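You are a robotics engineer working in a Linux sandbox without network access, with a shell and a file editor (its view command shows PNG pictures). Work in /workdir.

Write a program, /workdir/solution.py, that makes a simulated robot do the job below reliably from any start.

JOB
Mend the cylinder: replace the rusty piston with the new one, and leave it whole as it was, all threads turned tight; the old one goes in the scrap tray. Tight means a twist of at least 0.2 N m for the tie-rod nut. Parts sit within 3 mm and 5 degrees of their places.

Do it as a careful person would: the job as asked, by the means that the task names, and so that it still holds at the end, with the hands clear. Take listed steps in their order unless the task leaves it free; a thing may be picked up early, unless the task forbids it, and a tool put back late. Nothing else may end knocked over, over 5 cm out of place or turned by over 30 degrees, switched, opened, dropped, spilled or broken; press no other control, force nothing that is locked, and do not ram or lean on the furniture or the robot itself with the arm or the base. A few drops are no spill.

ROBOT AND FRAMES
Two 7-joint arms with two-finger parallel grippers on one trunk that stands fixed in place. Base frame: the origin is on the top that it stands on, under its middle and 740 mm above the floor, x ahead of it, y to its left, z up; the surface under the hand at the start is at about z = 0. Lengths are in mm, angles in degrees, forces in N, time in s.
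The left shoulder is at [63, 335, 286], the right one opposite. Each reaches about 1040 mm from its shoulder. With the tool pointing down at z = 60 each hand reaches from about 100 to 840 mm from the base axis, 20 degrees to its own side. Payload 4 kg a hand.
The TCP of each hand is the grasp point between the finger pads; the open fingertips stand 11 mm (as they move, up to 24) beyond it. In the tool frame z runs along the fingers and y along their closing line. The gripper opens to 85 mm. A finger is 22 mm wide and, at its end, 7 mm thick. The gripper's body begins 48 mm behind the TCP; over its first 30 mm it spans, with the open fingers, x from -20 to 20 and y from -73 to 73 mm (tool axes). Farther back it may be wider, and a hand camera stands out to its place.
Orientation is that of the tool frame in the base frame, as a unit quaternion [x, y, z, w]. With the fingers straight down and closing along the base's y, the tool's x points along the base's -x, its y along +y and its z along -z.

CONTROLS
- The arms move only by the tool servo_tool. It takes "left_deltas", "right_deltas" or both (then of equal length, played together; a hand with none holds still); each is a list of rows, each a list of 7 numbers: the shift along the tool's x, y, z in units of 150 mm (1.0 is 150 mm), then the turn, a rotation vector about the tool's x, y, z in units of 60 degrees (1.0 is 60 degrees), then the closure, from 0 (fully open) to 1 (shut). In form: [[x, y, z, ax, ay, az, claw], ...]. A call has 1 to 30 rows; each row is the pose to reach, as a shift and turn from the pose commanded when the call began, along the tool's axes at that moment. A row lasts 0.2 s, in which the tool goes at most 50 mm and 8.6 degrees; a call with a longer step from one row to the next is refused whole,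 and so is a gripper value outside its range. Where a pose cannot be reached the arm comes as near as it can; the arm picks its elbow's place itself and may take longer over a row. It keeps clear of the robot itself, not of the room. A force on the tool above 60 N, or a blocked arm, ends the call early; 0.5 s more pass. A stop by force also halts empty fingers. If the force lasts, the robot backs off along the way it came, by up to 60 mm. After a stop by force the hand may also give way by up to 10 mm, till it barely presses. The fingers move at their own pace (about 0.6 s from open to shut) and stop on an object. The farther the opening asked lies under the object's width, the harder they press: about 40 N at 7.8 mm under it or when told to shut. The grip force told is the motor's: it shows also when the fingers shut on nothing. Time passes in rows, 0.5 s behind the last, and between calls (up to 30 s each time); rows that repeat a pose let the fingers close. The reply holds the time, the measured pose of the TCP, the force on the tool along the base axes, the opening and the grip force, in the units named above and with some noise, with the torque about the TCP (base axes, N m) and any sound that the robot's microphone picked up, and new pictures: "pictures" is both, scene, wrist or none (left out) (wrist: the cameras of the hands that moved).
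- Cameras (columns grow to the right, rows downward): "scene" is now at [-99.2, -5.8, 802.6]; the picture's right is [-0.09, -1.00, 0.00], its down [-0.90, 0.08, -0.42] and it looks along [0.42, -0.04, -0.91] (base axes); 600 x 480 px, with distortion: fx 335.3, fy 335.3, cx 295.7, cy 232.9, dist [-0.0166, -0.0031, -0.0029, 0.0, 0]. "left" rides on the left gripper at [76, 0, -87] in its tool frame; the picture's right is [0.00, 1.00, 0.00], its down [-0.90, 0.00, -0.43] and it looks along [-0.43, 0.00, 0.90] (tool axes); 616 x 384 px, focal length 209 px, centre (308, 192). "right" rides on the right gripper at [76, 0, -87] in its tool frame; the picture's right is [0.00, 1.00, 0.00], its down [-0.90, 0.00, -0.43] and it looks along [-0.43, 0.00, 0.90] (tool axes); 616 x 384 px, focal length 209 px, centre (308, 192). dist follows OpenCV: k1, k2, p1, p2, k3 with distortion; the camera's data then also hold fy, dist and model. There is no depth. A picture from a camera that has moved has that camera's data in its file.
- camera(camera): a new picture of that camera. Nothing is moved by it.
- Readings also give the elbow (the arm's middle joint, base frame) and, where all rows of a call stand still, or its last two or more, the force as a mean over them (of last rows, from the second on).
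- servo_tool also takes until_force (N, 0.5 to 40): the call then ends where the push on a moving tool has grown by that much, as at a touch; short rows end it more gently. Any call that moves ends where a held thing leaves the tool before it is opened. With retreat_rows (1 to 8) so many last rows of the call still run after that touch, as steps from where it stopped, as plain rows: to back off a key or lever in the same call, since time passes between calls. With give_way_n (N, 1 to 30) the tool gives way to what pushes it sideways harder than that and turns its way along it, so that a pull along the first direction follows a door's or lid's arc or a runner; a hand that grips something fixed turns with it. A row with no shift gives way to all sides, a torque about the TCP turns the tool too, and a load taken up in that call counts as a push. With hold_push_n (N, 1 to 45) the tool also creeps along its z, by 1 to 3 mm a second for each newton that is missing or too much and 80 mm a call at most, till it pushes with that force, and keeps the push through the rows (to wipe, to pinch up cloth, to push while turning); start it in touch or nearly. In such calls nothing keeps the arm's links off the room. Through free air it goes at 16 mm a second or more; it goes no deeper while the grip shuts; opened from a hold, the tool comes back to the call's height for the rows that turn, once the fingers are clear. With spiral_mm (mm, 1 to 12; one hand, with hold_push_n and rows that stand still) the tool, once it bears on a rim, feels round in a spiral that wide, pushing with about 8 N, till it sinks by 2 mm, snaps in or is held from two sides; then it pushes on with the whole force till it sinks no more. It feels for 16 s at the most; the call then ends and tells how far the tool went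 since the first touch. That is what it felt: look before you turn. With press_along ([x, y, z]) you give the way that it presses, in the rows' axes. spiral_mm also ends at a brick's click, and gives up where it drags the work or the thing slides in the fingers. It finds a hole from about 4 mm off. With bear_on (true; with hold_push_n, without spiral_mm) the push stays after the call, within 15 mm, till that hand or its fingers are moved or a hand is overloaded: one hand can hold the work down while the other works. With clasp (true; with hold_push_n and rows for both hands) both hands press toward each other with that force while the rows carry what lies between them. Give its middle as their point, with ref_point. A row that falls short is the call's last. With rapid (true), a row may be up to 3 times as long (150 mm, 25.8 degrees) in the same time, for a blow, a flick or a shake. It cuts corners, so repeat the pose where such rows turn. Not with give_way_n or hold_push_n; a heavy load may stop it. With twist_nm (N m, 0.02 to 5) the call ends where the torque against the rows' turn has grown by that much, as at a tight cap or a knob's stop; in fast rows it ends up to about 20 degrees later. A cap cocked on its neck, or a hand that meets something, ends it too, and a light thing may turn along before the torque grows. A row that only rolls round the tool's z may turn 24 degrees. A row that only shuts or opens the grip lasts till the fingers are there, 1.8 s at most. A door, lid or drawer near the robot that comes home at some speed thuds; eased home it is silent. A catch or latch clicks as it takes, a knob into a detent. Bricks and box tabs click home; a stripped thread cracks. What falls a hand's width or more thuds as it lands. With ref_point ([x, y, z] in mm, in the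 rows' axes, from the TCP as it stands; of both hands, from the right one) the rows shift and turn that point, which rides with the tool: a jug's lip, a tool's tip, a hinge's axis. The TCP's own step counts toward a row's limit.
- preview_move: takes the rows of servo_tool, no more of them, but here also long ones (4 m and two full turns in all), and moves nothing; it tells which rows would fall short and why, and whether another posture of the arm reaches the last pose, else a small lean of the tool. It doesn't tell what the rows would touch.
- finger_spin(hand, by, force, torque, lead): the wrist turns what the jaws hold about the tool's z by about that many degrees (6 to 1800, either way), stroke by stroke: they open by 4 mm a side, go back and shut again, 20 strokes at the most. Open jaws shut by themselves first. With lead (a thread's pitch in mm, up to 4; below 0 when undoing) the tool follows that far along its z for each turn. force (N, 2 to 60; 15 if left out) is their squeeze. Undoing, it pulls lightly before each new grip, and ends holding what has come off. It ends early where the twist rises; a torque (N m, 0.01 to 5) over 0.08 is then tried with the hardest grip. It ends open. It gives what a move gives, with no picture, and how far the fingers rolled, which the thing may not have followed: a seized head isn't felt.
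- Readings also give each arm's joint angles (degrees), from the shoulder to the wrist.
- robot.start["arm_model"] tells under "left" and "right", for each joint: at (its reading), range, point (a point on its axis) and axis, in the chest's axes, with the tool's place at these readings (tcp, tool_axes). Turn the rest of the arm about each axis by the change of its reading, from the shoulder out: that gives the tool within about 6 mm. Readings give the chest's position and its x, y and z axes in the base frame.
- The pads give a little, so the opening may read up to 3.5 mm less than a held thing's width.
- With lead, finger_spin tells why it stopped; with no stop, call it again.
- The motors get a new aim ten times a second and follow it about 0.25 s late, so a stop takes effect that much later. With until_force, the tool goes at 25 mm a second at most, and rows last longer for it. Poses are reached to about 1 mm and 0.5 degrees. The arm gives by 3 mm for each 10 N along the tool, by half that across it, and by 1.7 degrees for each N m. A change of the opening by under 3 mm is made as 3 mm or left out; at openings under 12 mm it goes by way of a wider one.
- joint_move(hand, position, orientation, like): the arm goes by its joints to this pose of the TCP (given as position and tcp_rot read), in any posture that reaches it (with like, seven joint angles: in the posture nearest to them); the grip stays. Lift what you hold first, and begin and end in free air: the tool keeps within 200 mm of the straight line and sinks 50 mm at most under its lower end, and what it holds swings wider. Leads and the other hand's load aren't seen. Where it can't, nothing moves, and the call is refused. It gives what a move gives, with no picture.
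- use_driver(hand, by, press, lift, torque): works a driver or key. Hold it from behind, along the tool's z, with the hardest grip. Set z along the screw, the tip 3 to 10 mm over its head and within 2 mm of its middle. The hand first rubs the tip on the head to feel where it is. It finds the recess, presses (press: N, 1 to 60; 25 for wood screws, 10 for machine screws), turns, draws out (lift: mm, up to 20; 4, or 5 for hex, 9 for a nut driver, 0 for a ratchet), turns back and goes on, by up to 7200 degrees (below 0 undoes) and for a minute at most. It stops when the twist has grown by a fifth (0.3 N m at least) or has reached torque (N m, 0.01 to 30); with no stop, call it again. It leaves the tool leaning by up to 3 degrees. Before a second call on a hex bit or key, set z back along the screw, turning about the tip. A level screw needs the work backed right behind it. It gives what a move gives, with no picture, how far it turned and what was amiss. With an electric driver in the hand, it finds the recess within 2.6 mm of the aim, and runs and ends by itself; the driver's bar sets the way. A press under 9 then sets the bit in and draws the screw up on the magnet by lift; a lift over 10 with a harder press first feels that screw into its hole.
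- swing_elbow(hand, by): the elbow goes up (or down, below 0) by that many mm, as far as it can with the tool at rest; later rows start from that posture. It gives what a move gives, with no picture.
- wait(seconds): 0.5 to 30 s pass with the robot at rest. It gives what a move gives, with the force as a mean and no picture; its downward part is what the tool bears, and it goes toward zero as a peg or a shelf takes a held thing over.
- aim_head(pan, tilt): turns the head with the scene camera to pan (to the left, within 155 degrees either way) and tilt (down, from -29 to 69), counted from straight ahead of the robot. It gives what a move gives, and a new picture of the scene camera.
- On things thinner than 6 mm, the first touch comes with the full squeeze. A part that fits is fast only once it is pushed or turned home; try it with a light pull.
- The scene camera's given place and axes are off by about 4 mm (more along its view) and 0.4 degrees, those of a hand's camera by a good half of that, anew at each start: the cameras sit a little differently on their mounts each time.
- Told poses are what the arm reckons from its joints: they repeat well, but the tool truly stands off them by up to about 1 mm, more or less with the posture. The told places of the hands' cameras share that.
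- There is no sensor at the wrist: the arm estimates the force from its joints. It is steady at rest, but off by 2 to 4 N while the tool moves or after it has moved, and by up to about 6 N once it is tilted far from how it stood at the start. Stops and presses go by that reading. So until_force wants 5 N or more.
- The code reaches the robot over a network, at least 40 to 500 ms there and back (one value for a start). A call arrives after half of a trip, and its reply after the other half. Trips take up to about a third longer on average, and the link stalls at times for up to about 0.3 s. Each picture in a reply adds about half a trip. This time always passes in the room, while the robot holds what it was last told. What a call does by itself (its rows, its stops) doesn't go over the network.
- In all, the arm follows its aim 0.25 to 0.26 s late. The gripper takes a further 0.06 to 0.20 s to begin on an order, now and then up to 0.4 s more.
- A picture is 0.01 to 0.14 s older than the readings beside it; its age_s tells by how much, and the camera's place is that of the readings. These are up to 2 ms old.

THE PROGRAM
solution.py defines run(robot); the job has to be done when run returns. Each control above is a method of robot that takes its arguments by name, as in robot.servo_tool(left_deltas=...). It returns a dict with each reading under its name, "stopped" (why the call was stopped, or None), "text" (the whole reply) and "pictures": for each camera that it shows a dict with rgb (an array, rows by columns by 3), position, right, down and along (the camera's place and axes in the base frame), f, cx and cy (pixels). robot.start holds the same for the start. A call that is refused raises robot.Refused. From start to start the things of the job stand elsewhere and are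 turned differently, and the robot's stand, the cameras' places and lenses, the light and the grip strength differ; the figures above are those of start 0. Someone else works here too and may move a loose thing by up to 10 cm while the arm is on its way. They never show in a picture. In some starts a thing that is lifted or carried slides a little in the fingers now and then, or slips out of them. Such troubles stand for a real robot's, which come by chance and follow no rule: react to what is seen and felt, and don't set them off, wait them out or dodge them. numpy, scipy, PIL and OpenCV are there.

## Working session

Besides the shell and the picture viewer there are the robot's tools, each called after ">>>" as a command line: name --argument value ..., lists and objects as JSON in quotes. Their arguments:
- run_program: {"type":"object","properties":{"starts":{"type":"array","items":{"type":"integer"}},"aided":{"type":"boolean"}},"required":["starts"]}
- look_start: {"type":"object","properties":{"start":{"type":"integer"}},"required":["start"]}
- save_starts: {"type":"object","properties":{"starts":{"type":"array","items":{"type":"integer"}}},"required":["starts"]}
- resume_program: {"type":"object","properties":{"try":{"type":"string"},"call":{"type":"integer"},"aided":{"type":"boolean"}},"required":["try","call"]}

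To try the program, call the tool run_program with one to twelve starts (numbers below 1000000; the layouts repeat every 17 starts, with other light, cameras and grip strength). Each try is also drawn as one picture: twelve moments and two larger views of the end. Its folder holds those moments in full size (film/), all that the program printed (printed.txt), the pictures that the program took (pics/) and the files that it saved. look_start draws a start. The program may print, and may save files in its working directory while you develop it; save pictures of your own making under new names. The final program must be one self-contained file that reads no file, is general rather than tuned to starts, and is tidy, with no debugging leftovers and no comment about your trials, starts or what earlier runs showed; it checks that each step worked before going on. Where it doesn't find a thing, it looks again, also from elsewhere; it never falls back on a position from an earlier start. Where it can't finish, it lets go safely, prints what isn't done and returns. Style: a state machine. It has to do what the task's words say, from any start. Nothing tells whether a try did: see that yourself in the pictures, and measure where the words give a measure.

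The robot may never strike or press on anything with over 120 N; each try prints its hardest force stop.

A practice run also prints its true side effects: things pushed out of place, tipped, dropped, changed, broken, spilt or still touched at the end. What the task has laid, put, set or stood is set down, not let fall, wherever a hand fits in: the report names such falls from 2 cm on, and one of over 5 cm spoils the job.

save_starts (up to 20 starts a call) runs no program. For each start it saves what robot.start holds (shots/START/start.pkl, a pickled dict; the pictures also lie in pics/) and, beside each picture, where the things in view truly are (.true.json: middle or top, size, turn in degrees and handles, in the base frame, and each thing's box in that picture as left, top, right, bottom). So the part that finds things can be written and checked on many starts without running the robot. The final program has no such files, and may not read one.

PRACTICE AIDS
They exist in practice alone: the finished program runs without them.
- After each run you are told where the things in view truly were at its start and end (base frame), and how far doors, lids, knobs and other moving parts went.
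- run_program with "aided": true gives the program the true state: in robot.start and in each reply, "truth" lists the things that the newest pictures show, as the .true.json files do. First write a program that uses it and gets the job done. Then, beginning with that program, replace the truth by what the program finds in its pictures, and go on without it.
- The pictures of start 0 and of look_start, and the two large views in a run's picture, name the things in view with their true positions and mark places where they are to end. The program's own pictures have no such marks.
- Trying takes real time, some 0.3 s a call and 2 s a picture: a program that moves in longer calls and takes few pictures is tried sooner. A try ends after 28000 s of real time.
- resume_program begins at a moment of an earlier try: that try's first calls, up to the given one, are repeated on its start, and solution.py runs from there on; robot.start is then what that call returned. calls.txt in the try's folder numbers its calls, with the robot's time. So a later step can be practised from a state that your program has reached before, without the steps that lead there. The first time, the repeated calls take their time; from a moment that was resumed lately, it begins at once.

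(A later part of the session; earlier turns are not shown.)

```bash
cd /workdir; cat dev/src/b_lie.py dev/src/c_arm.py
```

```text
# ---------------------------------------------------------------- things that have fallen

def attitude(lean, side):
    """The axis of a part whose top leans by an angle toward a bearing."""
    lean = np.radians(lean)
    return at(np.sin(lean)[..., None] * unit(side), np.cos(lean))


def lean_of(axis):
    return np.degrees(np.arccos(np.clip(axis[..., 2], -1, 1)))


def resting(kind, floors, axes):
    """The middles of a part that rests in these attitudes with its lowest point as high as these points."""
    lifts = [radius * span(axes, (0, 0)) - (height - kind.height / 2) * axes[..., 2]
             for low, high, radius in kind.drums for height in (low, high)]
    return at(floors, floors[..., 2] + np.maximum(np.max(lifts, 0), kind.height / 2 * axes[..., 2]))


@cache
def edge_marks(kind):
    """Short strokes along the edges of a part as seen from its +y side: places and runs."""
    rings = [(height, radius) for low, high, radius in kind.drums for height in (low, high)]
    rings += [(height, kind.bore) for height in (kind.drums[0][0], kind.height) if kind.bore]
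    rays, places, runs = unit(np.arange(11, 360, 22.5)), [], []
    for height, radius in rings:
        places += list(at(radius * rays, height))
        runs += list(at(radius * np.pi / 8 * rays[:, ::-1] * (-1, 1), 0))
    for low, high, radius in kind.drums:
        for share in (.1, .3, .5, .7, .9):
            places += [(side * radius, 0, low + share * (high - low)) for side in (-1, 1)]
            runs += [(0, 0, (high - low) / 5)] * 2
    return np.array(places), np.array(runs)


class Edges:
    """The edges in a picture, for matching with a part in any attitude."""

    def __init__(self, view, blur):
        self.view = view
        gy, gx = np.gradient(cv2.GaussianBlur(np.log(view.rgb + 12), (0, 0), .6), axis=(0, 1))
        xx, yy, xy = (gx * gx).mean(-1), (gy * gy).mean(-1), (gx * gy).mean(-1)
        field = np.dstack([yy - xx, -2 * xy, xx + yy]) / (xx + yy + .035 ** 2)[..., None]
        self.field = cv2.GaussianBlur(field, (0, 0), blur)

    def busy(self, points, size):
        """Which points have edges round them, within a square of that size."""
        side = int(size / self.view.pixel_size(points.mean(0)))
        uv = self.view.project(points)[None].astype(np.float32)
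        return cv2.remap(cv2.blur(self.field[..., 2], (side, side)), uv, None, cv2.INTER_NEAREST)[0] > .15

    def likeness(self, kind, middles, axes):
        """How much of a part's edges, up to 1, shows for each of these places and attitudes."""
        view, (places, runs) = self.view, edge_marks(kind)
        sight = view.origin - middles
        across = np.cross(axes, sight)
        across /= np.linalg.norm(across, axis=1, keepdims=True) + 1e-9
        frames = np.stack([across, np.cross(across, axes), axes], 1)
        _, out, up = np.einsum('nij,nj->in', frames, sight)[..., None] + 1e-6
        shows, (x, y, z) = True, places.T
        for low, high, radius in kind.drums:
            half = np.sqrt(((radius - .3) ** 2 - x ** 2).clip(0))
            ends = np.sort([(low - z) / up, (high - z) / up], 0)
            enters = np.maximum(np.maximum((-half - y) / out, ends[0]), 1e-3)
            shows = shows & (enters >= np.minimum((half - y) / out, ends[1]))
        points = middles[:, None] + (places - (0, 0, kind.height / 2)) @ frames
        uv = view.project(points)
        du, dv = np.moveaxis(view.project(points + runs @ frames) - uv, -1, 0)
        length = np.hypot(du, dv) + 1e-6
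        field = cv2.remap(self.field, uv.astype(np.float32), None, cv2.INTER_LINEAR)
        match = (field[..., 0] * (du * du - dv * dv) + field[..., 1] * 2 * du * dv) / length
        match, length = match * shows * ~view.behind_fingers(points), length * shows
        overall, along = match.sum(1) / length.sum(1), runs[:, 2] > 0
        sides, rings = (match @ weights / (length @ weights) for weights in .15 + np.array([along, ~along]))
        return (overall + np.minimum(sides, rings)) / 2


def refine(edges, kind, floor, axis, levels):
    """The best match near a guess, over several pictures: its likeness, the point below it and its axis."""
    random, best = np.random.default_rng(0), np.r_[floor, axis]
    scatter = np.diag(np.r_[[1 + kind.height / 40] * 2, np.ptp(levels) / 4, .12, .12, .06] ** 2)
    for _ in range(7):
        tries = np.r_[[best], random.multivariate_normal(best, scatter, 150)]
        tries[:, 2] = tries[:, 2].clip(*levels)
        tries[:, 3:] /= np.linalg.norm(tries[:, 3:], axis=1, keepdims=True)
        middles = resting(kind, tries[:, :3], tries[:, 3:])
        scores = np.mean([e.likeness(kind, middles, tries[:, 3:]) for e in edges], 0)
        scores -= .004 * abs(lean_of(tries[:, 3:])[:, None] - kind.leans).min(1).clip(0, 15)
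        best, scatter = tries[scores.argmax()], .7 * np.cov(tries[np.argsort(scores)[-15:]].T) + .3 * scatter
    return float(scores.max()), best[:3], best[3:]


def attitudes(kind):
    sides = np.arange(0, 360, 600 / kind.height if kind is PISTON else 20)
    return [attitude(lean, side) for lean in kind.leans for side in (sides if lean % 180 else [0.])]


def fallen_guesses(views, kind, xy, level):
    """Places among xy and attitudes in which a part may be resting on a level, the likeliest first."""
    edges, floors = [Edges(view, 1.) for view in views], at(xy, level)
    for each in edges:
        floors = floors[each.busy(floors + (0, 0, kind.width / 2), kind.width)] if len(floors) else floors
    found, kept = [], []
    for axis in attitudes(kind) if len(floors) else []:
        axes = np.tile(axis, (len(floors), 1))
        scores = sum(each.likeness(kind, resting(kind, floors, axes), axes) for each in edges)
        found += [(scores[k], floors[k], axis) for k in np.argsort(scores)[-30:]]
    for _, floor, axis in sorted(found, key=lambda f: -f[0]):
        if len(kept) < 10 and all(span(floor, f) > kind.height / 5 or axis @ a < .8 for f, a in kept):
            kept.append((floor, axis))
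    return kept


def colour_at(views, point, half):
    """The colour round a point, against that of the whole picture."""
    square = patch((0, 0), half, half / 3)[None]
    return np.median([view.sample(point + square @ view.axes[:, :2].T)[0][0] / np.median(view.rgb)
                      for view in views], (0, 1))


def sight_fallen(views, kind, xy, levels, rusty):
    """Matches of a part of the right colour that rests among xy: likeness, the point below it and its axis."""
    edges = [Edges(view, .5) for view in views]
    for guess in fallen_guesses(views, kind, xy, np.mean(levels)):
        likeness, floor, axis = refine(edges, kind, *guess, levels)
        r, g, b = colour_at(views, resting(kind, floor, axis), min(7., kind.width / 3))
        note(*(('tint', round(likeness, 2), floor.round(), r, g, b) if likeness > .28 else ()))
        if {NUT: min(r, g, b) > .75 * max(1., r, g, b), PISTON: (r > 1.25 * b) == rusty, HEAD: r > 1.25 * b}[kind]:
            yield likeness, floor, axis

# ---------------------------------------------------------------- the arms

FLIP = np.diag([1., -1., -1.])


@dataclass(frozen=True)
class Pose:
    """Where the pads pinch, the bearing on which the hand's camera stands out, the hand's lean about
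    its closing line (the camera rises with it) and that line's cant off the level."""
    point: np.ndarray
    heading: float
    tilt: float = 0.
    cant: float = 0.

    @property
    def axes(self):
        return Rotation.from_euler('ZXY', [self.heading, self.cant, -self.tilt], degrees=True).as_matrix() @ FLIP

    @property
    def tcp(self):
        return self.point - PINCH * self.axes[:, 2]

    @property
    def z(self):
        return float(self.point[2])

    @property
    def values(self):
        return np.r_[self.point, self.heading, self.tilt, self.cant]

    def on_level(self, z):
        return replace(self, point=at(self.point, z))

    def raised(self, by):
        return self.on_level(self.z + by)

    def towards(self, other, share):
        values = self.values + share * (other.values - self.values)
        return Pose(values[:3], *values[3:])

    def hand_balls(self, opening):
        """Centres and radii of balls that hold the fingers, the camera and the wrist."""
        half = opening / 2
        balls = [(76, 0, -95, 25), (51, 0, -120, 46), (0, 0, -92, 56), *[(0, 0, -z, 48) for z in range(140, 330, 45)]]
        for side in (-1, 1):
            balls += [(0, side * (half + 2), 13, 11), (0, side * (half + 5), -12, 14),
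                      (0, side * (half / 2 + 27), -45, 22)]
        balls = np.array(balls, float)
        return self.tcp + balls[:, :3] @ self.axes.T, balls[:, 3]

    def gaps(self, opening, columns):
        """The distances from the hand to upright columns of (place, radius, top)."""
        centres, radii = self.hand_balls(opening)
        return np.array([(np.hypot((span(centres, xy) - radius).clip(0), (centres[:, 2] - top).clip(0)) - radii).min()
                         for xy, radius, top in columns])


def line(start, end, step=35., turn=7.5):
    """Poses at even steps from start, which is left out, to end."""
    change = end.values - start.values
    count = int(max(1, np.ceil(np.linalg.norm(change[:3]) / step), np.ceil(np.linalg.norm(change[3:]) / turn)))
    return [start.towards(end, k / count) for k in range(1, count + 1)]


class Arm:
    """One arm. pose is where it is measured to be, aim where it was last told to be."""

    def __init__(self, robot, name):
        self.robot, self.name = robot, name
        self.side = 1 if name == 'left' else -1
        self.base = np.array(robot.start['arm_model'][name]['point'][0][:2], float)
        other = self.base * (1, -1)
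        self.body = [(self.base, 60., 310.), (other, 60., 310.), (other, 42., 700.), *MAST]
        self.mount, self.glare, self.load = np.zeros(6), 0., None
        self.read(robot.start)
        self.aim, self.opening = self.pose, min(self.width, 85.)
        self.camera = (robot.start['pictures'][name]['position'] - self.pose.tcp) @ self.pose.axes

    def read(self, reply):
        axes = Rotation.from_quat(reply[self.name + '_tcp_rot']).as_matrix()
        point = np.array(reply[self.name + '_position'], float) + PINCH * axes[:, 2]
        heading, cant, lean = Rotation.from_matrix(axes @ FLIP).as_euler('ZXY', degrees=True)
        self.joints = reply[self.name + '_joint angles']
        expected = self.azimuth(point) - self.side * self.joints[6]
        self.pose = Pose(point, expected + wrap(heading - expected), -lean, cant)
        self.width = reply[self.name + '_grip_width']

    def azimuth(self, point):
        return bearing(np.asarray(point)[:2] - self.base)

    def rolled(self, point, roll=0., tilt=0.):
        """The pose at a point with the wrist so far from the middle of its range."""
        return Pose(np.array(point, float), self.azimuth(point) + roll, tilt)

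    def roll_of(self, pose):
        return pose.heading - self.azimuth(pose.point)

    def shoulder_to_wrist(self, pose):
        return pose.point - WRIST * pose.axes[:, 2] - at(self.base, SHOULDER_Z)

    def reaches(self, pose, opening=45., leeway=LEEWAY):
        return (254 < np.linalg.norm(self.shoulder_to_wrist(pose)) < 720
                and pose.gaps(opening, self.body).min() > leeway)

    def reaches_down(self, pose, top, opening, leeway=LEEWAY):
        """Whether the hand can come straight down to a pose from a level."""
        return abs(self.roll_of(pose)) <= 185 and all(self.reaches(pose.on_level(z), opening, leeway)
                                                      for z in np.linspace(pose.z, top, 3))

    def skirted(self, pose, opening, leeway=LEEWAY):
        """The pose, moved sideways until the hand is clear of the rest of the robot."""
        for _ in range(8):
            gaps = pose.gaps(opening, self.body)
            if gaps.min() > leeway - .5:
                break
            away = unit(bearing(pose.point[:2] - self.body[gaps.argmin()][0]))
            pose = replace(pose, point=pose.point + at(away * (leeway - gaps.min()), 0))
        return pose

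    def arc(self, start, end, opening, step, turn):
        """Poses from start to end on a way that swings round the arm's base and skirts the robot."""
        def polar(pose):
            return np.array([span(pose.point, self.base), self.azimuth(pose.point), *pose.values[2:]])

        a, b = polar(start), polar(end)
        out, swing, rise = (b - a)[:3]
        length = np.linalg.norm([out, np.radians(swing) * max(a[0], b[0]), rise])
        count = int(max(1, np.ceil(length / step), np.ceil(np.linalg.norm((b - a)[3:]) / turn)))
        poses = [Pose(at(self.base + radius * unit(azimuth), z), *angles)
                 for radius, azimuth, z, *angles in np.linspace(a, b, count + 1)[1:-1]]
        if span(start.point, end.point) > 20 or abs(b[3] - a[3]) > 20:
            poses = [self.skirted(pose, opening) for pose in poses]
        return [pose for before, after in zip([start] + poses, poses + [end])
                for pose in line(before, after, 1.3 * step, 1.01 * turn)]

    def rows(self, origin, steps):
        tcp, axes, rows, before = origin.tcp, origin.axes, [], np.zeros(3)
        for pose, opening in steps:
            turn = Rotation.from_matrix(axes.T @ pose.axes).as_rotvec(degrees=True)
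            other_way = turn * (1 - 360 / max(np.linalg.norm(turn), 1e-6))
            before = turn = min(turn, other_way, key=lambda t: np.linalg.norm(t - before))
            rows.append(np.r_[(pose.tcp - tcp) @ axes / 150, turn / 60, np.clip(1 - opening / 85, 0, 1)].tolist())
        return rows

    def route(self, goals, opening, step, turn):
        return [pose for start, goal in zip([self.pose, *goals], goals)
                for pose in self.arc(start, goal, opening, step, turn)]

    def can(self, goals, opening):
        """Whether the robot expects to get through these poses."""
        steps = [(pose, opening) for pose in self.route(goals, opening, 160, 40)]
        try:
            reply = self.robot.preview_move(**{self.name + '_deltas': self.rows(self.pose, steps)})
        except self.robot.Refused:
            return False
        return 'would fall short' not in reply['text']

    def play(self, steps, **options):
        """Runs steps of (pose, opening) on from the aim. Gives whether a touch or a twist stopped it."""
        for first in range(0, len(steps), 30):
            batch = steps[first:first + 30]
            reply = self.robot.servo_tool(**{self.name + '_deltas': self.rows(self.aim, batch)}, **options)
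            self.read(reply)
            self.aim, self.opening = batch[-1]
            stopped = reply['stopped']
            short = 'out of reach' in reply['text'] and np.linalg.norm(self.pose.values - self.aim.values) > 4
            if stopped or short:
                self.aim = self.pose
            if 'left the tool' in (stopped or '') or (self.load and self.width < self.load - 6):
                self.load = None
                raise Dropped('the part has slipped out of the fingers')
            if short or (stopped and not options):
                raise Hindered(stopped or 'the arm falls short')
            if stopped:
                return True
        return False

    def move(self, *goals, opening=None):
        """Goes through free air from where the hand is, by way of each goal."""
        self.aim = self.pose
        poses, opening = [self.pose], opening or self.opening
        for goal in goals:
            if np.abs(goal.values - poses[-1].values).max() > 1 or goal is goals[-1]:
                poses += self.arc(poses[-1], goal, opening, 35, 7.5) + [goal] * (goal is not goals[-1])
        self.play([(pose, opening) for pose in poses[1:]])
        if np.linalg.norm(self.pose.point - goals[-1].point) > 15:
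            raise Hindered('the hand did not arrive')

    def overhead(self, pose):
        """An upright pose above all things on the bench, as near to another as the arm gets up there."""
        reach = np.clip(span(pose.point, self.base), 320, 480)
        point = at(self.base + reach * unit(self.azimuth(pose.point)), TALLEST + 20)
        return self.skirted(Pose(point, pose.heading), 85)

    def way(self, goal, level):
        """Up to a level, across, and down to the goal. A parked hand stays high until it is near."""
        first = self.overhead(goal) if self.pose.z > PARKED[2] - 20 else self.pose.on_level(max(level, self.pose.z))
        return [first, goal.on_level(max(level, goal.z)), goal]

    def settle(self, goal, within=.6):
        """Trims the aim until the hand is measured to be at the goal."""
        for _ in range(6):
            error = np.abs(self.pose.values - goal.values)
            if np.linalg.norm(error[:2]) < within and error[2] < 1.5 and error[3:].max() < .5:
                break
            self.aim = goal.towards(self.pose, 1. if error.max() > 1.5 else .5)
            self.play([(pose, self.opening) for pose in line(self.aim, goal)])
        self.aim = goal

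    def slide(self, z, step=20., **options):
        """Goes straight up or down to a level, keeping the trim."""
        return self.play([(pose, self.opening) for pose in line(self.aim, self.aim.on_level(z), step)], **options)

    def rise(self, z):
        """Goes up to a level, giving the rest of the robot more room if that is in the way."""
        try:
            self.slide(max(z, self.aim.z))
        except Hindered:
            aside = self.skirted(self.pose, self.width, 2 * LEEWAY)
            self.move(aside, aside.on_level(max(z, aside.z)))

    def feel(self, z, step=2., force=7.):
        """Goes straight to a level, unless the hand meets something first. Gives whether it did."""
        return self.slide(z, step, until_force=force)

    def grip(self, opening):
        self.load = None
        self.play([(self.aim, opening)] * 2)

    def look(self):
        picture = self.robot.camera(camera=self.name)['pictures'][self.name]
        return View(dict(picture, position=self.pose.tcp + self.pose.axes @ self.camera),
                    self.mount, self.pose, self.width)

    def straighten(self):
        """Brings the elbow back over the line from the shoulder to the wrist, with the hand high up."""
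        pose, reach = self.pose, self.shoulder_to_wrist(self.pose)
        far = min(np.linalg.norm(reach), UPPER_ARM + FOREARM - 1)
        elbow = 180 - np.degrees(np.arccos((UPPER_ARM ** 2 + FOREARM ** 2 - far ** 2) / (2 * UPPER_ARM * FOREARM)))
        shoulder = (90 - bearing([np.hypot(*reach[:2]), reach[2]])
                    - np.degrees(np.arccos((UPPER_ARM ** 2 + far ** 2 - FOREARM ** 2) / (2 * UPPER_ARM * far))))
        like = [-self.side * bearing(reach), shoulder, 0, elbow, 0, 180 - shoulder - elbow,
                -self.side * self.roll_of(pose)]
        try:
            self.read(self.robot.joint_move(
                hand=self.name, position=[float(x) for x in pose.tcp], like=[float(x) for x in like],
                orientation=[float(x) for x in Rotation.from_matrix(pose.axes).as_quat()]))
        except self.robot.Refused:
            pass
        self.aim = self.pose

    def park(self):
        """Goes up and out to its own side, from where its camera overlooks the bench."""
        goal = Pose(PARKED * (1, self.side, 1), 0.)
        if np.abs(goal.values - self.pose.values).max() > 5:
            way = [self.pose.on_level(max(TALLEST + 20, self.pose.z)), goal]
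            self.move(*(way if self.can(way, 85) else [self.overhead(self.pose), goal]), opening=85)
            self.straighten()
```

```bash
cd /workdir; sed -n 1,420p dev/src/d_job.py
```

```text
# ---------------------------------------------------------------- the bench and the parts

class Place(Enum):
    CYLINDER = auto()
    BENCH = auto()
    TRAY = auto()
    HAND = auto()
    ASTRAY = auto()             # found, but not upright or out of the way
    LOST = auto()


@dataclass(eq=False)
class Part:
    name: str
    kind: Kind
    place: Place
    xy: np.ndarray              # where it is, or was last
    foot: float                 # the level on which it rests
    port: float = 0.            # the bearing of the head's port
    lean: float = 0.            # of its axis off the upright, toward the bearing side
    side: float = 0.
    regrasps: int = 0
    sought: int = 0             # how often it has been searched for since it was last in the hand
    fell: bool = False          # it has not been set down since it slipped


@dataclass(eq=False)
class Nut(Part):
    rod: np.ndarray = None
    tilt: float = 0.            # of the hand that turns it, between the headings low and high
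    low: float = None
    high: float = None
    undone: float = 0.          # how far it is turned off its seat
    tightened: int = 0          # how often it has been found tight since it went back on

    def grasp(self, heading, undone):
        rise = np.clip(undone, 0, THREAD + 100) / 360 * PITCH
        return Pose(at(self.rod, NUT.seat + NUT.grip + rise), heading, self.tilt)


class Survey:
    """What a picture shows of the bench: where it is bare, and where unknown things stand."""

    def __init__(self, view, near, columns, tray):
        self.eye, (self.plan, bare) = view.origin, bare_bench(view, near)
        by_tray = depth_inside(self.behind(at(tray, TRAY_RIM / 2)), self.plan.xy) > -30
        known = bare | by_tray | self.hidden_by(columns, 20)
        self.room_map, self.gap_map = (self.plan.pitch * ndimage.distance_transform_edt(m) for m in (bare, known))

    def behind(self, points):
        """The places on the bench that points hide from the camera."""
        z = np.minimum(points[..., 2:], .7 * self.eye[2])
        return self.eye[:2] + (points[..., :2] - self.eye[:2]) * self.eye[2] / (self.eye[2] - z)

    def hidden_by(self, columns, margin):
        return np.any([span(self.plan.xy, self.behind(at(xy, z))) < radius + margin
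                       for xy, radius, top in columns for z in np.linspace(0, top, 5)], 0)

    def changes(self, view, columns):
        """How plainly and where things other than these have turned up, by a new picture from the same place."""
        plan = bench_plan(view, 0)
        change = cv2.GaussianBlur(np.log((plan.rgb + 12) / (self.plan.rgb + 12)), (0, 0), .8)
        change = abs(change - cv2.GaussianBlur(change, (0, 0), 8)).mean(-1)
        change /= 1 + 10 * ndimage.maximum_filter(np.hypot(*self.plan.slopes).mean(-1), 3)
        watched = ndimage.binary_dilation(self.gap_map > 6, iterations=7) & ~self.hidden_by(columns, 5)
        return plan.peaks(plan.mean(change * (watched & plan.seen & self.plan.seen), 14), .06, 50, 4)

    def lookup(self, image, xy):
        cells = (xy[:, :2] - self.plan.xy[0, 0]) / self.plan.pitch
        return ndimage.map_coordinates(image, cells.T, order=0)

    def room(self, xy):
        """The distances from points to the edge of the bare bench."""
        return self.lookup(self.room_map, xy)

    def shows(self, xy):
        """Which points lie on the bare bench or by the known things."""
        return self.lookup(self.gap_map, xy) > 0

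    def gap(self, points):
        """How near points can be to unknown things, which stand on the bench and hide what is behind them."""
        z = points[:, 2]
        slant = np.cos(np.arctan2(span(points, self.eye), self.eye[2] - z)).clip(0)
        return np.max([self.lookup(self.gap_map, points), z - TALLEST,
                       self.lookup(self.gap_map, self.behind(points)) * slant * (1 - z / self.eye[2])], 0)


# ---------------------------------------------------------------- the job

class State(Enum):
    SURVEY = auto()
    MEASURE = auto()
    REMOVE_NUT = auto()
    REMOVE_HEAD = auto()
    SCRAP_PISTON = auto()
    FIT_PISTON = auto()
    FIT_HEAD = auto()
    FIT_NUT = auto()
    INSPECT = auto()
    SEARCH = auto()
    RETRIEVE = auto()
    DONE = auto()


class Job:
    def __init__(self, robot):
        self.robot = robot
        self.arms = [Arm(robot, name) for name in ('left', 'right')]
        self.arm = self.main = None         # the arm that is at work, and the one that does the fitting
        self.centre = self.turn = self.port = self.tray = None
        self.nuts, self.head, self.old, self.new = [], None, None, None
        self.guesses, self.overviews, self.surveys, self.held = [], [], [], None
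        self.head_spot = None               # the room kept for the head on the bench
        self.blocked = []                   # spots where a part could not be put down
        self.misses = []                    # places where a fallen part could not be gripped
        self.inspected = False
        self.idle = self.failures = 0       # steps, and failed ones, since the job last got on
        self.random = np.random.default_rng(0)      # varies the grasps while it does not

    @property
    def parts(self):
        return [part for part in (*self.nuts, self.head, self.old, self.new) if part]

    @property
    def helper(self):
        return next(arm for arm in self.arms if arm is not self.main)

    # ------------------------------------------------------------ planning

    def columns(self, skip=None):
        """The known things, as upright columns of (place, radius, top)."""
        columns = [(self.centre, 62., 130.), (self.centre, 90., 15.), *[(xy, 20., 40.) for xy in self.blocked]]
        for part in self.parts:
            if part is not skip and part.place in (Place.BENCH, Place.TRAY, Place.ASTRAY):
                columns.append((part.xy, part.kind.radius + 10, part.foot + part.kind.height))
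        return columns

    def leeway(self, pose, opening):
        """The least gap between the hand and the tray or the unknown things."""
        centres, radii = pose.hand_balls(opening)
        unknown = np.max([survey.gap(centres) for survey in self.surveys], 0)
        rim = np.hypot(depth_inside(self.tray, centres), (centres[:, 2] - TRAY_RIM).clip(0))
        return (np.minimum(unknown, rim) - radii).min()

    def headroom(self, pose, opening, part):
        """The least gap between the hand and the things round the part that it handles."""
        columns = [c for c in self.columns(part) if c[0] is not self.centre or span(c[0], pose.point) > 50]
        return min([self.leeway(pose, opening), *pose.gaps(opening, columns)])

    def passes(self, way, opening):
        """Whether a way keeps the hand off the unknown things, or as far off as it is now."""
        least = min(0., self.leeway(self.arm.pose, opening) - 5)
        return all(self.leeway(pose, opening) > least for pose in self.arm.route(way, opening, 50, 15))

    def reachable(self, poses, part):
        """Those of the poses to which the arm can bring its hand down, the handiest first."""
        arm, opening = self.arm, part.kind.width + 20

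        def cost(pose):
            return (2 * abs(pose.tilt) + .15 * abs(arm.roll_of(pose))
                    + 3 * max(0., 20 - self.headroom(pose, opening, part))
                    + 3 * max(0., LEEWAY - pose.gaps(opening, arm.body).min())
                    + 5 * min(self.idle, 8) * self.random.random())

        top, leeway = CARRY + part.kind.grip, 0. if part.place is Place.ASTRAY else LEEWAY
        for pose in sorted((p for p in poses if arm.reaches_down(p, top, opening, leeway)), key=cost):
            way = arm.way(pose, top)
            if (pose.tilt in TILTS or self.passes(way[:2], opening)) and arm.can(way, opening):
                yield pose

    def poses_at(self, xy, z, tilts=TILTS):
        return [self.arm.rolled(at(xy, z), roll, tilt) for tilt in tilts for roll in ROLLS]

    def grasps(self, part):
        z = part.foot + part.kind.grip
        if part.kind is HEAD:
            return [Pose(at(part.xy, z), part.port + 90 * k, tilt) for tilt in TILTS for k in range(-6, 7)]
        return self.poses_at(part.xy, z)

    def plan(self, part, puts, picks=None):
        """A grasp of the part, and a pose among those that puts gives for that grasp."""
        for pick in self.reachable(self.grasps(part) if picks is None else picks, part):
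            for put in puts(pick):
                return pick, put
        raise OutOfReach(part)

    def bench_puts(self, part, tilt):
        """Poses that put a part on the bare bench, as near to the cylinder as there is room."""
        kind, xy = part.kind, patch(self.centre, 420, 12)
        room = np.min([np.max([survey.room(xy) for survey in self.surveys], 0), -depth_inside(self.tray, xy),
                       *[span(xy, c) - radius for c, radius, _ in self.columns(part)]], 0) - kind.radius
        cramped = sum((220 - span(xy, post)).clip(0) for post, _, _ in self.main.body[1:]) / 2
        cost = (span(xy, self.centre) + 6 * (35 - room).clip(0) + cramped
                + 2 * (abs(span(xy, self.main.base) - 440) - 140).clip(0))
        if self.head_spot is not None:
            apart = span(xy, self.head_spot)
            cost += -100 * (apart < 1) if kind is HEAD else 8 * (HEAD.radius + kind.radius + 40 - apart).clip(0)
        cost[(room < 10) | ~within_reach(xy)] = np.inf
        while np.isfinite(cost.min()):
            spot = xy[cost.argmin()]
            poses = [pose for pose in self.poses_at(spot, kind.grip, [tilt])[:None if self.idle else 5]
                     if self.arm.reaches(pose) and self.headroom(pose, kind.width + 20, part) > 10]
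            cost[span(xy, spot) < (30 if poses else 1)] = np.inf
            yield from self.reachable(poses, part)
        if part is self.held and part.foot == 0:
            yield from self.reachable(self.poses_at(part.xy, kind.grip, [tilt]), part)

    def tray_puts(self, tilt):
        """Poses that stand the old piston in the tray, as near to its middle as the arm gets."""
        xy = patch(self.tray.mean(0), 100, 10)
        inside = depth_inside(self.tray, xy) > PISTON.radius + 25
        cost = np.where(inside, span(xy, self.tray.mean(0)), np.inf)
        while np.isfinite(cost.min()):
            spot = xy[cost.argmin()]
            cost[span(xy, spot) < 20] = np.inf
            yield from self.reachable(self.poses_at(spot, TRAY_FLOOR + PISTON.grip, [tilt]), self.old)

    def plan_righting(self, part, turn, step, cramped):
        """A grasp of a part that is astray, at headings a step apart, and a pose that puts it down turned up."""
        kind, axis, upright = part.kind, attitude(part.lean, part.side), part.lean == 0
        middle = resting(kind, at(part.xy, part.foot), axis)
        point = middle + ((kind.grip if upright else kind.poise) - kind.height / 2) * axis
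        point[2] = max(point[2], part.foot + (25 if part.lean == 180 else 17))

        def sense(pick):
            return 1 if part.lean == 180 or abs(wrap(pick.heading - part.side)) < 90 else -1

        def puts(pick):
            if turn or upright:
                return self.bench_puts(part, pick.tilt + sense(pick) * turn)
            return (replace(put, tilt=pick.tilt) for put in self.bench_puts(part, sense(pick) * min(STEEP_TILTS)))

        picks = [Pose(point, part.side + heading, tilt) for tilt in TILTS + STEEP_TILTS
                 for heading in range(-540, 541, step)]
        return self.plan(part, puts, [
            pick for pick in picks if min(STEEP_TILTS) <= pick.tilt + sense(pick) * turn <= max(STEEP_TILTS)
            and (pick.tilt in TILTS if cramped else self.headroom(pick, kind.width + 17, part) > 0)])

    def plan_strokes(self, nut):
        """Finds the most upright hand and the widest swing of the wrist with which a nut can be turned."""
        arm, point = self.arm, at(nut.rod, NUT.seat + NUT.grip)
        swings = [(tilt, middle - half, middle + half) for tilt in TILTS for half in (110, 80, 60, 40)
                  for middle in (0, -35, 35, -70, 70, -105, 105, -135, 135) if abs(middle) + half <= 185]
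        for tilt, low, high in sorted(swings, key=lambda s: abs(s[0]) - (s[2] - s[1]) / 8):
            poses = [arm.rolled(point, roll, tilt) for roll in np.linspace(low, high, 12)]
            if (all(arm.reaches_down(pose, TRAVEL, NUT.width + 9) for pose in poses)
                    and arm.can(arm.way(poses[0], TRAVEL) + poses[1:], NUT.width + 9)):
                nut.tilt, nut.low, nut.high = tilt, arm.azimuth(point) + low, arm.azimuth(point) + high
                return
        raise Hindered('a nut is out of reach')

    # ------------------------------------------------------------ looking

    def use(self, arm):
        if self.arm not in (arm, None):
            self.arm.park()
        self.arm = arm

    def look_from(self, xy, z, rolls=ROLLS):
        """A picture from above a place, or None if the hand can't get there."""
        arm = self.arm
        for pose in [arm.rolled(at(xy, z), roll, tilt) for tilt in TILTS for roll in rolls]:
            way = arm.way(pose, TRAVEL)
            wary = self.surveys and span(xy, self.centre) > 1
            if arm.reaches(pose, WIDE) and (not wary or self.passes(way, WIDE)) and arm.can(way, WIDE):
                arm.move(*way, opening=WIDE)
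                return arm.look()
        return None

    def look_round(self, xy):
        """Pictures of a place from several sides, and from as near by as a hand gets."""
        views, inward = [], unit(bearing(self.centre - xy))
        nearest = 135. if span(xy, self.centre) > 200 else TRAVEL
        for arm in sorted((self.main, self.helper), key=lambda a: not 170 < span(xy, a.base) < 700):
            self.use(arm)
            for (shift, z), rolls in product([(0, nearest), (50, TRAVEL), (100, 200.), (150, 230.)],
                                             [(-100, -60), (0, -30, 30), (100, 60)]):
                view = self.look_from(arm.skirted(arm.rolled(at(xy + shift * inward, z)), WIDE).point, z, rolls)
                views += [view] if view else []
                if len(views) == 3:
                    return views
        return views

    def vacant(self, part, xy):
        """Whether places are not taken by the other parts, so that this one may be there."""
        others = [other for other in self.parts if other is not part and other.place is not Place.LOST
                  and (other.place is not Place.CYLINDER or other.kind is NUT)]
        return np.all([span(xy, other.xy) > .75 * other.kind.radius + 6 for other in others], 0)

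    def sight(self, part, view, near, foot, reach):
        """The part's place and its port's bearing, if it shows upright on this level near a place."""
        if part.kind is HEAD:
            return sight_head(view, near, foot, reach)
        if part.kind is PISTON:
            found = sight_pistons(view, near, foot, reach, rusty=part is self.old)
        else:
            found = [xy for xy in sight_nuts(view, near, foot, reach) if self.vacant(part, xy)]
        return (min(found, key=lambda xy: span(xy, near)), 0.) if found else None

    def follow(self, part):
        """Looks at a part that should be under the hand. Gives how far from there it is."""
        seen = self.sight(part, self.arm.look(), part.xy, part.foot, 110)
        if seen is None:
            part.place = Place.LOST
            raise Hindered(f'the {part.name} is not where it was')
        moved = span(seen[0], part.xy) + abs(wrap(seen[1] - part.port))
        part.xy, part.port = seen[0], part.port + wrap(seen[1] - part.port)
        return moved

    def sight_upright(self, part, view, near, reach):
        """The place, the port's bearing, the level and what it stands on, if a part shows upright; or None."""
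        kind, home = part.kind, getattr(part, 'rod', self.centre)
        seen = self.sight(part, view, near, ROD_TOP - 2 if kind is NUT else kind.seat, reach)
        if seen and span(seen[0], home) < 4:
            return *seen, ROD_TOP - 2 if kind is NUT else kind.seat, Place.CYLINDER
        perches = [] if kind is PISTON else [(np.mean(kind.perch), Place.ASTRAY)]   # the barrel looks like a piston
        for foot, place in [(0., Place.BENCH), (TRAY_FLOOR, Place.TRAY), *perches]:
            seen = self.sight(part, view, near, foot, reach)
            if seen and place is (Place.ASTRAY if span(seen[0], self.centre) < 55 else
                                  Place.TRAY if depth_inside(self.tray, seen[0]) > 0 else Place.BENCH):
                return *seen, foot, place
        return None

    def credit(self, part, xy):
        """How much likelier a place makes a match: on the bare bench nothing else has edges."""
        bare = (max(survey.room(xy[None])[0] for survey in self.surveys) > 8
                and all(span(xy, place) > radius for place, radius, _ in self.columns(part)))
        return .1 * bare - .08 * sum(span(xy, miss) < 15 for miss in self.misses)

    def sight_astray(self, part, views, near, reach):
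        """The best match of a part in any attitude near a place: likeness, the point below it and its axis."""
        kind, xy = part.kind, patch(near, reach, 1.5 + part.kind.height / 25)
        xy = xy[self.vacant(part, xy) & np.any([survey.shows(xy) for survey in self.surveys], 0)]
        out, matches = span(xy, self.centre), [(0., None, None)]
        for among, levels in [(out > 95, (0, TRAY_FLOOR)), ((out > 45) & (out <= 95), (0, 16)),
                              ((out < 55) & ((out > 24) | (kind is not NUT)), kind.perch)]:
            matches += [(likeness + self.credit(part, floor), floor, axis)
                        for likeness, floor, axis in sight_fallen(views, kind, xy[among], levels, part is self.old)
                        if self.vacant(part, floor)]
        return max(matches, key=lambda match: match[0])

    def examine(self, part, near, reach, least):
        """Looks for a lost part closely round a place. Gives whether it is there, and notes how it lies."""
        views, kind = self.look_round(near), part.kind
        seen = [s for s in (self.sight_upright(part, view, near, reach + 50) for view in views) if s]
        note('examine', near, len(views), seen)
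        for one, other in combinations(seen, 2):
            if span(one[0], other[0]) < (4 if self.arm is self.main else 9) and one[2:] == other[2:]:
                part.xy, part.lean, (part.port, part.foot, part.place) = (one[0] + other[0]) / 2, 0., one[1:]
                return True
        if len(views) < 2:
            return False
        likeness, floor, axis = self.sight_astray(part, views, near, reach)
        note('astray', likeness, floor, floor is not None and (lean_of(axis), bearing(axis)))
        if likeness > .8 * least and reach > kind.height / 2 and (likeness < least or span(floor, near) > 35):
            return self.examine(part, floor[:2], kind.height / 2, least)
        if likeness < least:
            return False
        lean, ends = float(lean_of(axis)), floor + np.outer((-.5, .5), axis) * kind.height
        scrapped = part is self.old and part.sought > 3 and depth_inside(self.tray, ends).min() > 0
        part.place, part.fell = Place.TRAY if scrapped else Place.ASTRAY, False
        part.xy, part.foot, part.side = floor[:2], floor[2], bearing(axis)
        part.lean = 180. if kind is NUT and abs(lean - 90) > 65 else lean if lean > 8 else 0.
        return True

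    def suspects(self, part):
        """Places where a lost part may be, with how far round to look and how like it a thing must be."""
        yield part.xy, 60, .36
        for arm in self.arms:
            arm.park()
        self.arm = None
        views = [View(self.robot.camera(camera='scene')['pictures']['scene'])] + [arm.look() for arm in self.arms]
        changes = [c for survey, view in zip(self.surveys, views) for c in survey.changes(view, self.columns(part))]
        note('changes', *[(round(c[0], 2), c[1].round()) for c in changes])
        tried = []
        for _, xy in sorted(changes, key=lambda c: -sum(plain for plain, xy in changes if span(xy, c[1]) < 40)):
            if within_reach(xy) and all(span(xy, before) > 40 for before in tried):
                tried.append(xy)
                yield xy, 30 + part.kind.height / 2, .32
        ring = self.centre + 100 * unit(np.arange(0, 360, 60) + 20 * self.failures)
        for xy in sorted([self.centre, *ring], key=lambda xy: span(xy, part.xy)):
            yield xy, 60, .36
        if part is self.new:
            for xy in piston_guesses(views)[:4]:
                yield xy, 60, .36

    # ------------------------------------------------------------ handling

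    def lower_round(self, part, pose, opening):
        """Brings the open fingers down round a part."""
        arm = self.arm
        over = pose.on_level(part.foot + part.kind.height + 25)
        if span(arm.pose.point, pose.point) > 20 or abs(arm.pose.values - pose.values)[3:].max() > 10:
            arm.move(*arm.way(over, TRAVEL), opening=opening)
        elif arm.opening != opening or arm.pose.z > over.z + 20:
            arm.move(over, opening=opening)
        arm.settle(over)
        if arm.feel(pose.z, 5, 9) and arm.pose.z > pose.z + 3:
            raise Hindered(f'the fingers met something on the way to the {part.name}')

    def close_on(self, part):
        arm = self.arm
        arm.grip(part.kind.width - 10)
        if not -4.5 < arm.width - part.kind.width < 3:
            raise Hindered(f'the fingers missed the {part.name}')

    def take(self, part):
        self.arm.load, self.held, part.place, part.sought = self.arm.width, part, Place.HAND, 0

    def lift(self, part, free):
        """Draws the gripped part up gently until its foot is free, and then to the level for carrying."""
        arm, kind = self.arm, part.kind
        self.take(part)
        if arm.feel(free + kind.grip, 5, 20):
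            raise Hindered(f'the {part.name} is stuck')
        arm.slide(CARRY + kind.grip)

    def fetch(self, part, puts, picks=None):
        """Picks a loose part up, following it if it is moved. Gives the pose at which to put it."""
```

```bash
cd /workdir; sed -n 420,820p dev/src/d_job.py
```

```text
        """Picks a loose part up, following it if it is moved. Gives the pose at which to put it."""
        arm, kind = self.arm, part.kind
        top, opening = part.foot + kind.height, kind.width + 20
        for _ in range(6):
            pick, put = self.plan(part, puts, picks and picks())
            askew, close = pick.heading - part.port, top + 30 + 2 * max(0, -pick.tilt)
            arm.move(*arm.way(pick.on_level(close + 60), TRAVEL), opening=opening)
            if self.follow(part) > 12:
                continue
            arm.move(Pose(at(part.xy, close), part.port + askew, pick.tilt))
            if self.follow(part) > 3:
                continue
            self.lower_round(part, Pose(at(part.xy, pick.z), part.port + askew, pick.tilt), opening)
            self.close_on(part)
            self.lift(part, part.foot + 15)
            return put
        raise Hindered(f'the {part.name} does not keep still')

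    def carry_to(self, pose):
        self.arm.move(pose.on_level(CARRY + self.held.kind.grip))

    def bring_over(self, pose):
        """Carries the held part over its place and checks how it sits. Gives the pose that suits that."""
        part = self.held
        self.carry_to(pose)
        offsets = sight_hold(self.arm.look(), part.kind)
        note('hold', offsets)
        if offsets is not None and abs(offsets).max() < 2:
            askew = np.degrees((offsets[0, 0] - offsets[-1, 0]) / ROD_SPACING)
            return Pose(pose.point - at(offsets[:, 0].mean() / 2 * unit(pose.heading), 0), pose.heading - askew, pose.tilt)
        part.regrasps += 1
        if part.regrasps % 3:
            raise Hindered(f'the {part.name} has slid in the fingers')
        return pose

    def let_go(self, place, foot):
        arm, part = self.arm, self.held
        arm.grip(part.kind.width + 10)
        self.held, part.place, part.xy, part.foot, part.fell = None, place, arm.pose.point[:2], foot, False
        arm.slide(foot + part.kind.height + 25)

    def put_down(self, pose, place=Place.BENCH):
        """Stands the held part on the bench or in the tray."""
        arm, part = self.arm, self.held
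        self.carry_to(pose)
        arm.slide(pose.z + 45)
        if arm.feel(pose.z + 14, 5, 9):
            self.blocked.append(pose.point[:2])
            raise Hindered(f'something is in the way of the {part.name}')
        if not arm.feel(0.):
            raise Hindered(f'the {part.name} did not come to stand')
        self.let_go(place, pose.z - part.kind.grip)

    def insert(self, pose, mouth, deep):
        """Lowers the held part onto the cylinder, trying round about if it stays higher than deep."""
        arm = self.arm
        for shift in [(0, 0), (1.2, 0), (-1.2, 0), (0, 1.2), (0, -1.2), (2.4, 0), (-2.4, 0)]:
            over = Pose(at(pose.point[:2] + turned(shift, pose.heading), mouth + 5), pose.heading, pose.tilt)
            arm.slide(over.z)
            arm.settle(over, .45)
            touched = arm.feel(pose.z - 6)
            if touched and arm.pose.z > deep:
                touched = arm.feel(pose.z - 6, 1, 10)
            if touched and arm.pose.z < deep:
                return
            mouth = max(mouth, arm.pose.z) if arm.pose.z < mouth + 3 else arm.pose.z
        raise Hindered(f'the {self.held.name} does not go on')

    # ------------------------------------------------------------ turning nuts

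    def roll_to(self, nut, heading, undone, opening):
        """The steps that roll the hand about a nut's axis."""
        start = nut.grasp(self.arm.aim.heading, nut.undone)
        poses = [start] + line(start, nut.grasp(heading, undone), turn=7.5 if nut.tilt else 13.)
        return [(pose, opening) for pose in poses]

    def regrip(self, nut, heading):
        arm = self.arm
        if abs(arm.aim.heading - heading) > 2:
            steps = self.roll_to(nut, heading, nut.undone, NUT.width + 9)
            arm.play([(steps[0][0], arm.opening)] + steps + steps[-1:])
        self.close_on(nut)

    def wind(self, nut, heading, **options):
        """Turns the gripped nut with the hand to a heading. Gives whether it met a twist."""
        arm, start = self.arm, self.arm.aim.heading
        stopped = arm.play(self.roll_to(nut, heading, nut.undone + heading - start, arm.opening), **options)
        nut.undone += arm.aim.heading - start
        return stopped

    def caught(self):
        """Whether the thread holds the gripped nut against a light pull."""
        return self.arm.feel(self.arm.aim.z + 8, 1.5)

    def tighten(self, nut):
        """Turns a nut on as hard as the pads can. Gives whether it then withstands a fresh grip."""
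        self.regrip(nut, nut.high)
        self.wind(nut, nut.high - 75, twist_nm=3 * TIGHT)
        self.regrip(nut, nut.high)
        return self.wind(nut, nut.high - 35, twist_nm=TIGHT)

    # ------------------------------------------------------------ the states

    def survey(self):
        """Clears the view and finds the cylinder, the tray and the new piston roughly."""
        for arm in sorted(self.arms, key=lambda a: -a.side * a.pose.point[1]):
            arm.park()
        self.arm = None
        pan, tilt = [(0, 69), (0, 55), (40, 65), (-40, 65)][self.failures % 4]
        scene = View(self.robot.aim_head(pan=pan, tilt=tilt)['pictures']['scene'])
        views = self.overviews = [scene] + [arm.look() for arm in self.arms]
        for arm, view in zip(self.arms, views[1:]):
            arm.glare = (np.min(view.picture['rgb'], -1) > 235).mean()
        self.guesses = [xy for view in views for xy in cylinder_guesses(view)]
        self.tray = next((tray for tray in map(tray_outline, views) if tray is not None), None)
        pistons = piston_guesses(views)
        if not self.guesses or not pistons or self.tray is None:
            raise Hindered('the cylinder, the new piston and the tray are not all in sight')
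        self.new = Part('new piston', PISTON, Place.BENCH, pistons[0], 0.)

    def measure(self):
        """Looks at the cylinder from several sides, to place it exactly and to true the hand's camera."""
        guess = self.guesses.pop(0)

        def strain(arm):
            def tilt(xy, z):
                return next((abs(t) for t in TILTS if arm.reaches(arm.rolled(at(xy, z), 0, t))), 60)
            return (3 * max(tilt(xy, NUT.seat + NUT.grip) for xy in guess + 50 * unit(np.arange(0, 360, 45)))
                    + tilt(self.tray.mean(0), PISTON.grip) + tilt(self.new.xy, PISTON.grip)
                    + abs(span(guess, arm.base) - 420) / 30 + 300 * arm.glare)

        self.use(min(self.arms, key=strain))
        arm = self.arm
        overview = self.look_from(guess, 320)
        seen = overview and sight_tie_nuts(overview, guess)
        if not seen:
            raise Hindered('the cylinder is not there')
        arm.straighten()
        views = [self.look_from(seen[0], 240)]
        for roll in (-120, -40, 40, 120):
            pose = arm.skirted(arm.rolled(at(seen[0], TRAVEL), roll), WIDE)
            if arm.can([pose], WIDE):
                arm.move(pose)
                views.append(arm.look())
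        mount, centre, turn, misfit = calibrate(views, *seen)
        port = port_bearing([view.remounted(mount) for view in views], centre, turn, HEAD.seat)
        note('calibrated', mount, centre, turn, misfit, port)
        if misfit > .6 or port is None:
            raise Hindered('the cylinder does not look as it should')
        arm.mount, self.main, self.centre, self.turn, self.port = mount, arm, centre, turn, port
        self.nuts = [Nut('nut', NUT, Place.CYLINDER, xy, NUT.seat, rod=xy) for xy in corners(centre, turn)]
        self.head = Part('head', HEAD, Place.CYLINDER, centre, HEAD.seat, port)
        self.old = Part('rusty piston', PISTON, Place.CYLINDER, centre, PISTON.seat)
        self.surveys = [Survey(view, centre, self.columns(), self.tray) for view in self.overviews + [overview]]

    def remove_nut(self):
        self.use(self.main)
        arm, nut = self.arm, next(nut for nut in self.nuts if nut.place is Place.CYLINDER)
        if self.head_spot is None:
            self.head_spot = self.plan(self.head, lambda pick: self.bench_puts(self.head, pick.tilt))[1].point[:2]
        if nut.low is None:
            self.plan_strokes(nut)
        put = next(self.bench_puts(nut, nut.tilt), None)
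        if put is None:
            raise Hindered('there is no room for a nut')
        self.lower_round(nut, nut.grasp(nut.low, nut.undone), NUT.width + 9)
        while True:
            self.regrip(nut, nut.low)
            self.wind(nut, nut.high)
            if nut.undone > THREAD - 300 and not self.caught():
                break
            if nut.undone > THREAD + 1500:
                nut.undone = THREAD / 2
                raise Hindered('a nut does not come off')
        nut.undone = THREAD
        self.lift(nut, ROD_TOP + 12)
        self.put_down(put)

    def remove_head(self):
        self.use(self.main)
        pick, put = self.plan(self.head, lambda grasp: self.bench_puts(self.head, grasp.tilt))
        self.lower_round(self.head, pick, HEAD.width + 13)
        self.close_on(self.head)
        self.lift(self.head, PISTON.seat + PISTON.height + 4)
        self.put_down(put)
        self.head.port, self.head_spot = self.head.port + put.heading - pick.heading, None

    def scrap_piston(self):
        arm, old = self.arm, self.old
        if old.place is Place.CYLINDER:
            pick, put = self.plan(old, lambda grasp: self.tray_puts(grasp.tilt))
            self.lower_round(old, pick, PISTON.width + 20)
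            self.close_on(old)
            self.lift(old, ROD_TOP + 4)
        else:
            put = self.fetch(old, lambda grasp: self.tray_puts(grasp.tilt))
        for _ in range(4):
            self.carry_to(put)
            tray = tray_outline(arm.look())
            if tray is None:
                raise Hindered('the tray is not where it was')
            note('tray depth', depth_inside(tray, put.point))
            self.tray = tray
            if depth_inside(tray, put.point) > PISTON.radius + 15:
                return self.put_down(put, Place.TRAY)
            put = next(self.tray_puts(put.tilt), put)
        raise Hindered('the piston can not be brought over the tray')

    def fit_piston(self):
        self.use(self.main)
        new, seated = self.new, PISTON.seat + PISTON.grip
        put = self.fetch(new, lambda grasp: self.reachable(self.poses_at(self.centre, seated, [grasp.tilt]), new))
        self.insert(self.bring_over(put), ROD_TOP + PISTON.grip, seated + 8)
        self.let_go(Place.CYLINDER, PISTON.seat)

    def fit_head(self):
        self.use(self.main)
        head, seated = self.head, HEAD.seat + HEAD.grip

        def puts(grasp):
            heading = grasp.heading + self.port - head.port
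            return self.reachable([Pose(at(self.centre, seated), heading + 360 * k, grasp.tilt)
                                   for k in range(-2, 3)], head)

        put = self.bring_over(self.fetch(head, puts))
        self.insert(put, PISTON.seat + PISTON.height + HEAD.grip, seated + 5)
        self.let_go(Place.CYLINDER, HEAD.seat)
        head.port = self.port

    def fit_nut(self):
        self.use(self.main)
        arm, nut = self.arm, min(self.nuts, key=lambda nut: nut.tightened)
        start = nut.grasp(nut.high, nut.undone)
        if nut.place is Place.CYLINDER:
            self.lower_round(nut, start, NUT.width + 9)
            self.close_on(nut)
        else:
            self.fetch(nut, lambda grasp: [start], lambda: self.poses_at(nut.xy, nut.foot + NUT.grip, [nut.tilt]))
            self.insert(self.bring_over(start), ROD_TOP + NUT.grip, ROD_TOP + NUT.grip + 3)
        if nut.undone >= THREAD:
            self.take(nut)
            nut.undone = THREAD - 300
            self.wind(nut, nut.low)
            nut.undone += 300
            if not self.caught():
                nut.undone = THREAD
                raise Hindered('a nut does not take the thread')
            arm.load, self.held, nut.place, nut.xy, nut.foot = None, None, Place.CYLINDER, nut.rod, NUT.seat
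        while True:
            self.regrip(nut, nut.high)
            near_seat = nut.undone < SEATED + nut.high - nut.low
            twisted = self.wind(nut, nut.low, twist_nm=TIGHT if near_seat else 3 * TIGHT)
            if twisted and nut.undone < SEATED and self.tighten(nut):
                break
            if nut.undone < -1000:
                nut.undone = 0.
                raise Hindered('a nut does not get tight')
        note('tight', nut.undone)
        nut.undone, nut.tightened = 0., nut.tightened + 1
        arm.grip(NUT.width + 9)
        arm.slide(TRAVEL)

    def inspect(self):
        """Checks that the rusty piston is in the tray, and the head and the nuts are where they were."""
        self.old.place = Place.LOST
        if not self.examine(self.old, self.old.xy, 60, .36) or self.old.place is not Place.TRAY:
            raise Hindered('the rusty piston is not in the tray')
        self.use(self.main)
        view = self.look_from(self.centre, TRAVEL + 20)
        seen = sight_nuts(view, self.centre, NUT.seat, 60)
        note('nuts', [span(xy, corners(self.centre, self.turn)).min() for xy in seen])
        for nut in self.nuts:
            if not any(span(xy, nut.rod) < 2 for xy in seen):
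                nut.tightened = 1
                raise Hindered('a nut does not show on its seat')
        port = port_bearing([view], self.centre, self.turn, HEAD.seat)
        note('port', port)
        if port is not None and abs(wrap(port - self.port)) > 5:
            raise Hindered('the port of the head points the wrong way')
        self.inspected = True

    def search(self):
        """Looks for a part that was dropped or moved."""
        part = next(part for part in self.parts if part.place is Place.LOST)
        part.sought += 1
        if not any(self.examine(part, *suspect) for suspect in self.suspects(part)):
            raise Hindered(f'the {part.name} is not to be found')
        awkward = part.place is Place.BENCH and part.sought > 1
        if awkward or (part.fell and part.place is Place.CYLINDER and part in (self.new, self.head)):
            part.place = Place.ASTRAY

    def retrieve(self):
        """Brings a part that is astray to a free spot, stood up if the hand has room to turn it."""
        part = next(part for part in self.parts if part.place is Place.ASTRAY)
        along, round_about = 180 if part.lean % 180 else 30, 180 if part.lean and part.kind is PISTON else 30
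        roomy = dict.fromkeys([(min(part.lean, 94.), along, False), (0., along, False), (0., round_about, False)])
        arms = self.main, self.helper
        for arm, (turn, *way) in [*product(arms, roomy), *product(arms, [(0., round_about, True)])]:
            self.use(arm)
            with suppress(OutOfReach):
                pick, put = self.plan_righting(part, turn, *way)
                break
        else:
            part.place = Place.LOST
            raise Hindered(f'neither hand gets at the {part.name}')
        note('righting', part.lean, turn, pick.values, put.values)
        part.place, kind = Place.LOST, part.kind
        self.misses.append(part.xy)
        self.lower_round(part, pick, kind.width + 17)
        arm.grip(0. if part.lean == 180 else kind.width - 10)
        if not 11 < arm.width < kind.width + 10:
            raise Hindered(f'the fingers missed the {part.name}')
        self.misses.pop()
        self.lift(part, PISTON.seat + PISTON.height + 4 if span(part.xy, self.centre) < 60 else part.foot + 15)
        self.put_down(put, Place.LOST)

    # ------------------------------------------------------------ the machine

    def next_state(self):
        if self.main is None:
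            return State.MEASURE if self.guesses and self.new else State.SURVEY
        if any(part.place is Place.LOST for part in self.parts):
            return State.SEARCH
        if any(part.place is Place.ASTRAY for part in self.parts):
            return State.RETRIEVE
        if self.new.place is not Place.CYLINDER:
            if any(nut.place is Place.CYLINDER for nut in self.nuts):
                return State.REMOVE_NUT
            if self.head.place is Place.CYLINDER:
                return State.REMOVE_HEAD
        if self.old.place is not Place.TRAY or self.old.fell:
            return State.SCRAP_PISTON
        if self.new.place is not Place.CYLINDER:
            return State.FIT_PISTON
        if self.head.place is not Place.CYLINDER:
            return State.FIT_HEAD
        if any(nut.tightened < 2 for nut in self.nuts):
            return State.FIT_NUT
        return State.DONE if self.inspected else State.INSPECT

    def recover(self):
        """Leaves the hand empty and clear of the work."""
        arm, part = self.arm, self.held
        if arm is None:
            return
        if part and arm.load:
            arm.rise(CARRY + part.kind.grip)
            put = next(self.bench_puts(part, round(arm.aim.tilt)), None)
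            if put is None:
                raise Hindered(f'there is no room for the {part.name}')
            self.put_down(put, Place.LOST if part.lean else Place.BENCH)
        elif part:
            self.held, part.place, part.xy, part.fell = None, Place.LOST, arm.pose.point[:2], True
        arm.grip(max(arm.width + 9, arm.opening))
        arm.rise(TRAVEL)

    def withdraw(self):
        """Sets down what may still be in the hand, where it is, and takes the hand away."""
        if self.arm.load:
            self.arm.feel(15., 5, 9)
            self.let_go(Place.LOST, max(0., self.arm.pose.z - self.held.kind.grip))
        self.arm.park()

    def attempt(self, step):
        """Runs a step. Gives whether it worked."""
        try:
            step()
            return True
        except (Hindered, Dropped, self.robot.Refused) as trouble:
            print(f'{step.__name__}: {trouble}')
            if isinstance(trouble, OutOfReach) and trouble.part.place in (Place.BENCH, Place.TRAY):
                trouble.part.place = Place.ASTRAY
            self.idle, self.failures = self.idle + 1, self.failures + 1
            return False

    def run(self):
        state = State.SURVEY
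        for _ in range(MOST_STEPS):
            note('STATE', state.name)
            self.idle += state in (State.SEARCH, State.RETRIEVE)
            if not self.attempt(getattr(self, state.name.lower())):
                any(self.attempt(self.recover) for _ in range(3))
            elif state not in (State.SURVEY, State.SEARCH, State.RETRIEVE):
                self.idle = self.failures = 0
            state = self.next_state()
            if state is State.DONE or self.failures >= MOST_FAILURES or self.held:
                break
        if self.arm:
            any(self.attempt(self.withdraw) for _ in range(2))
        print('The cylinder is mended.' if state is State.DONE else f'Not done: {state.name}')


def run(robot):
    Job(robot).run()
```

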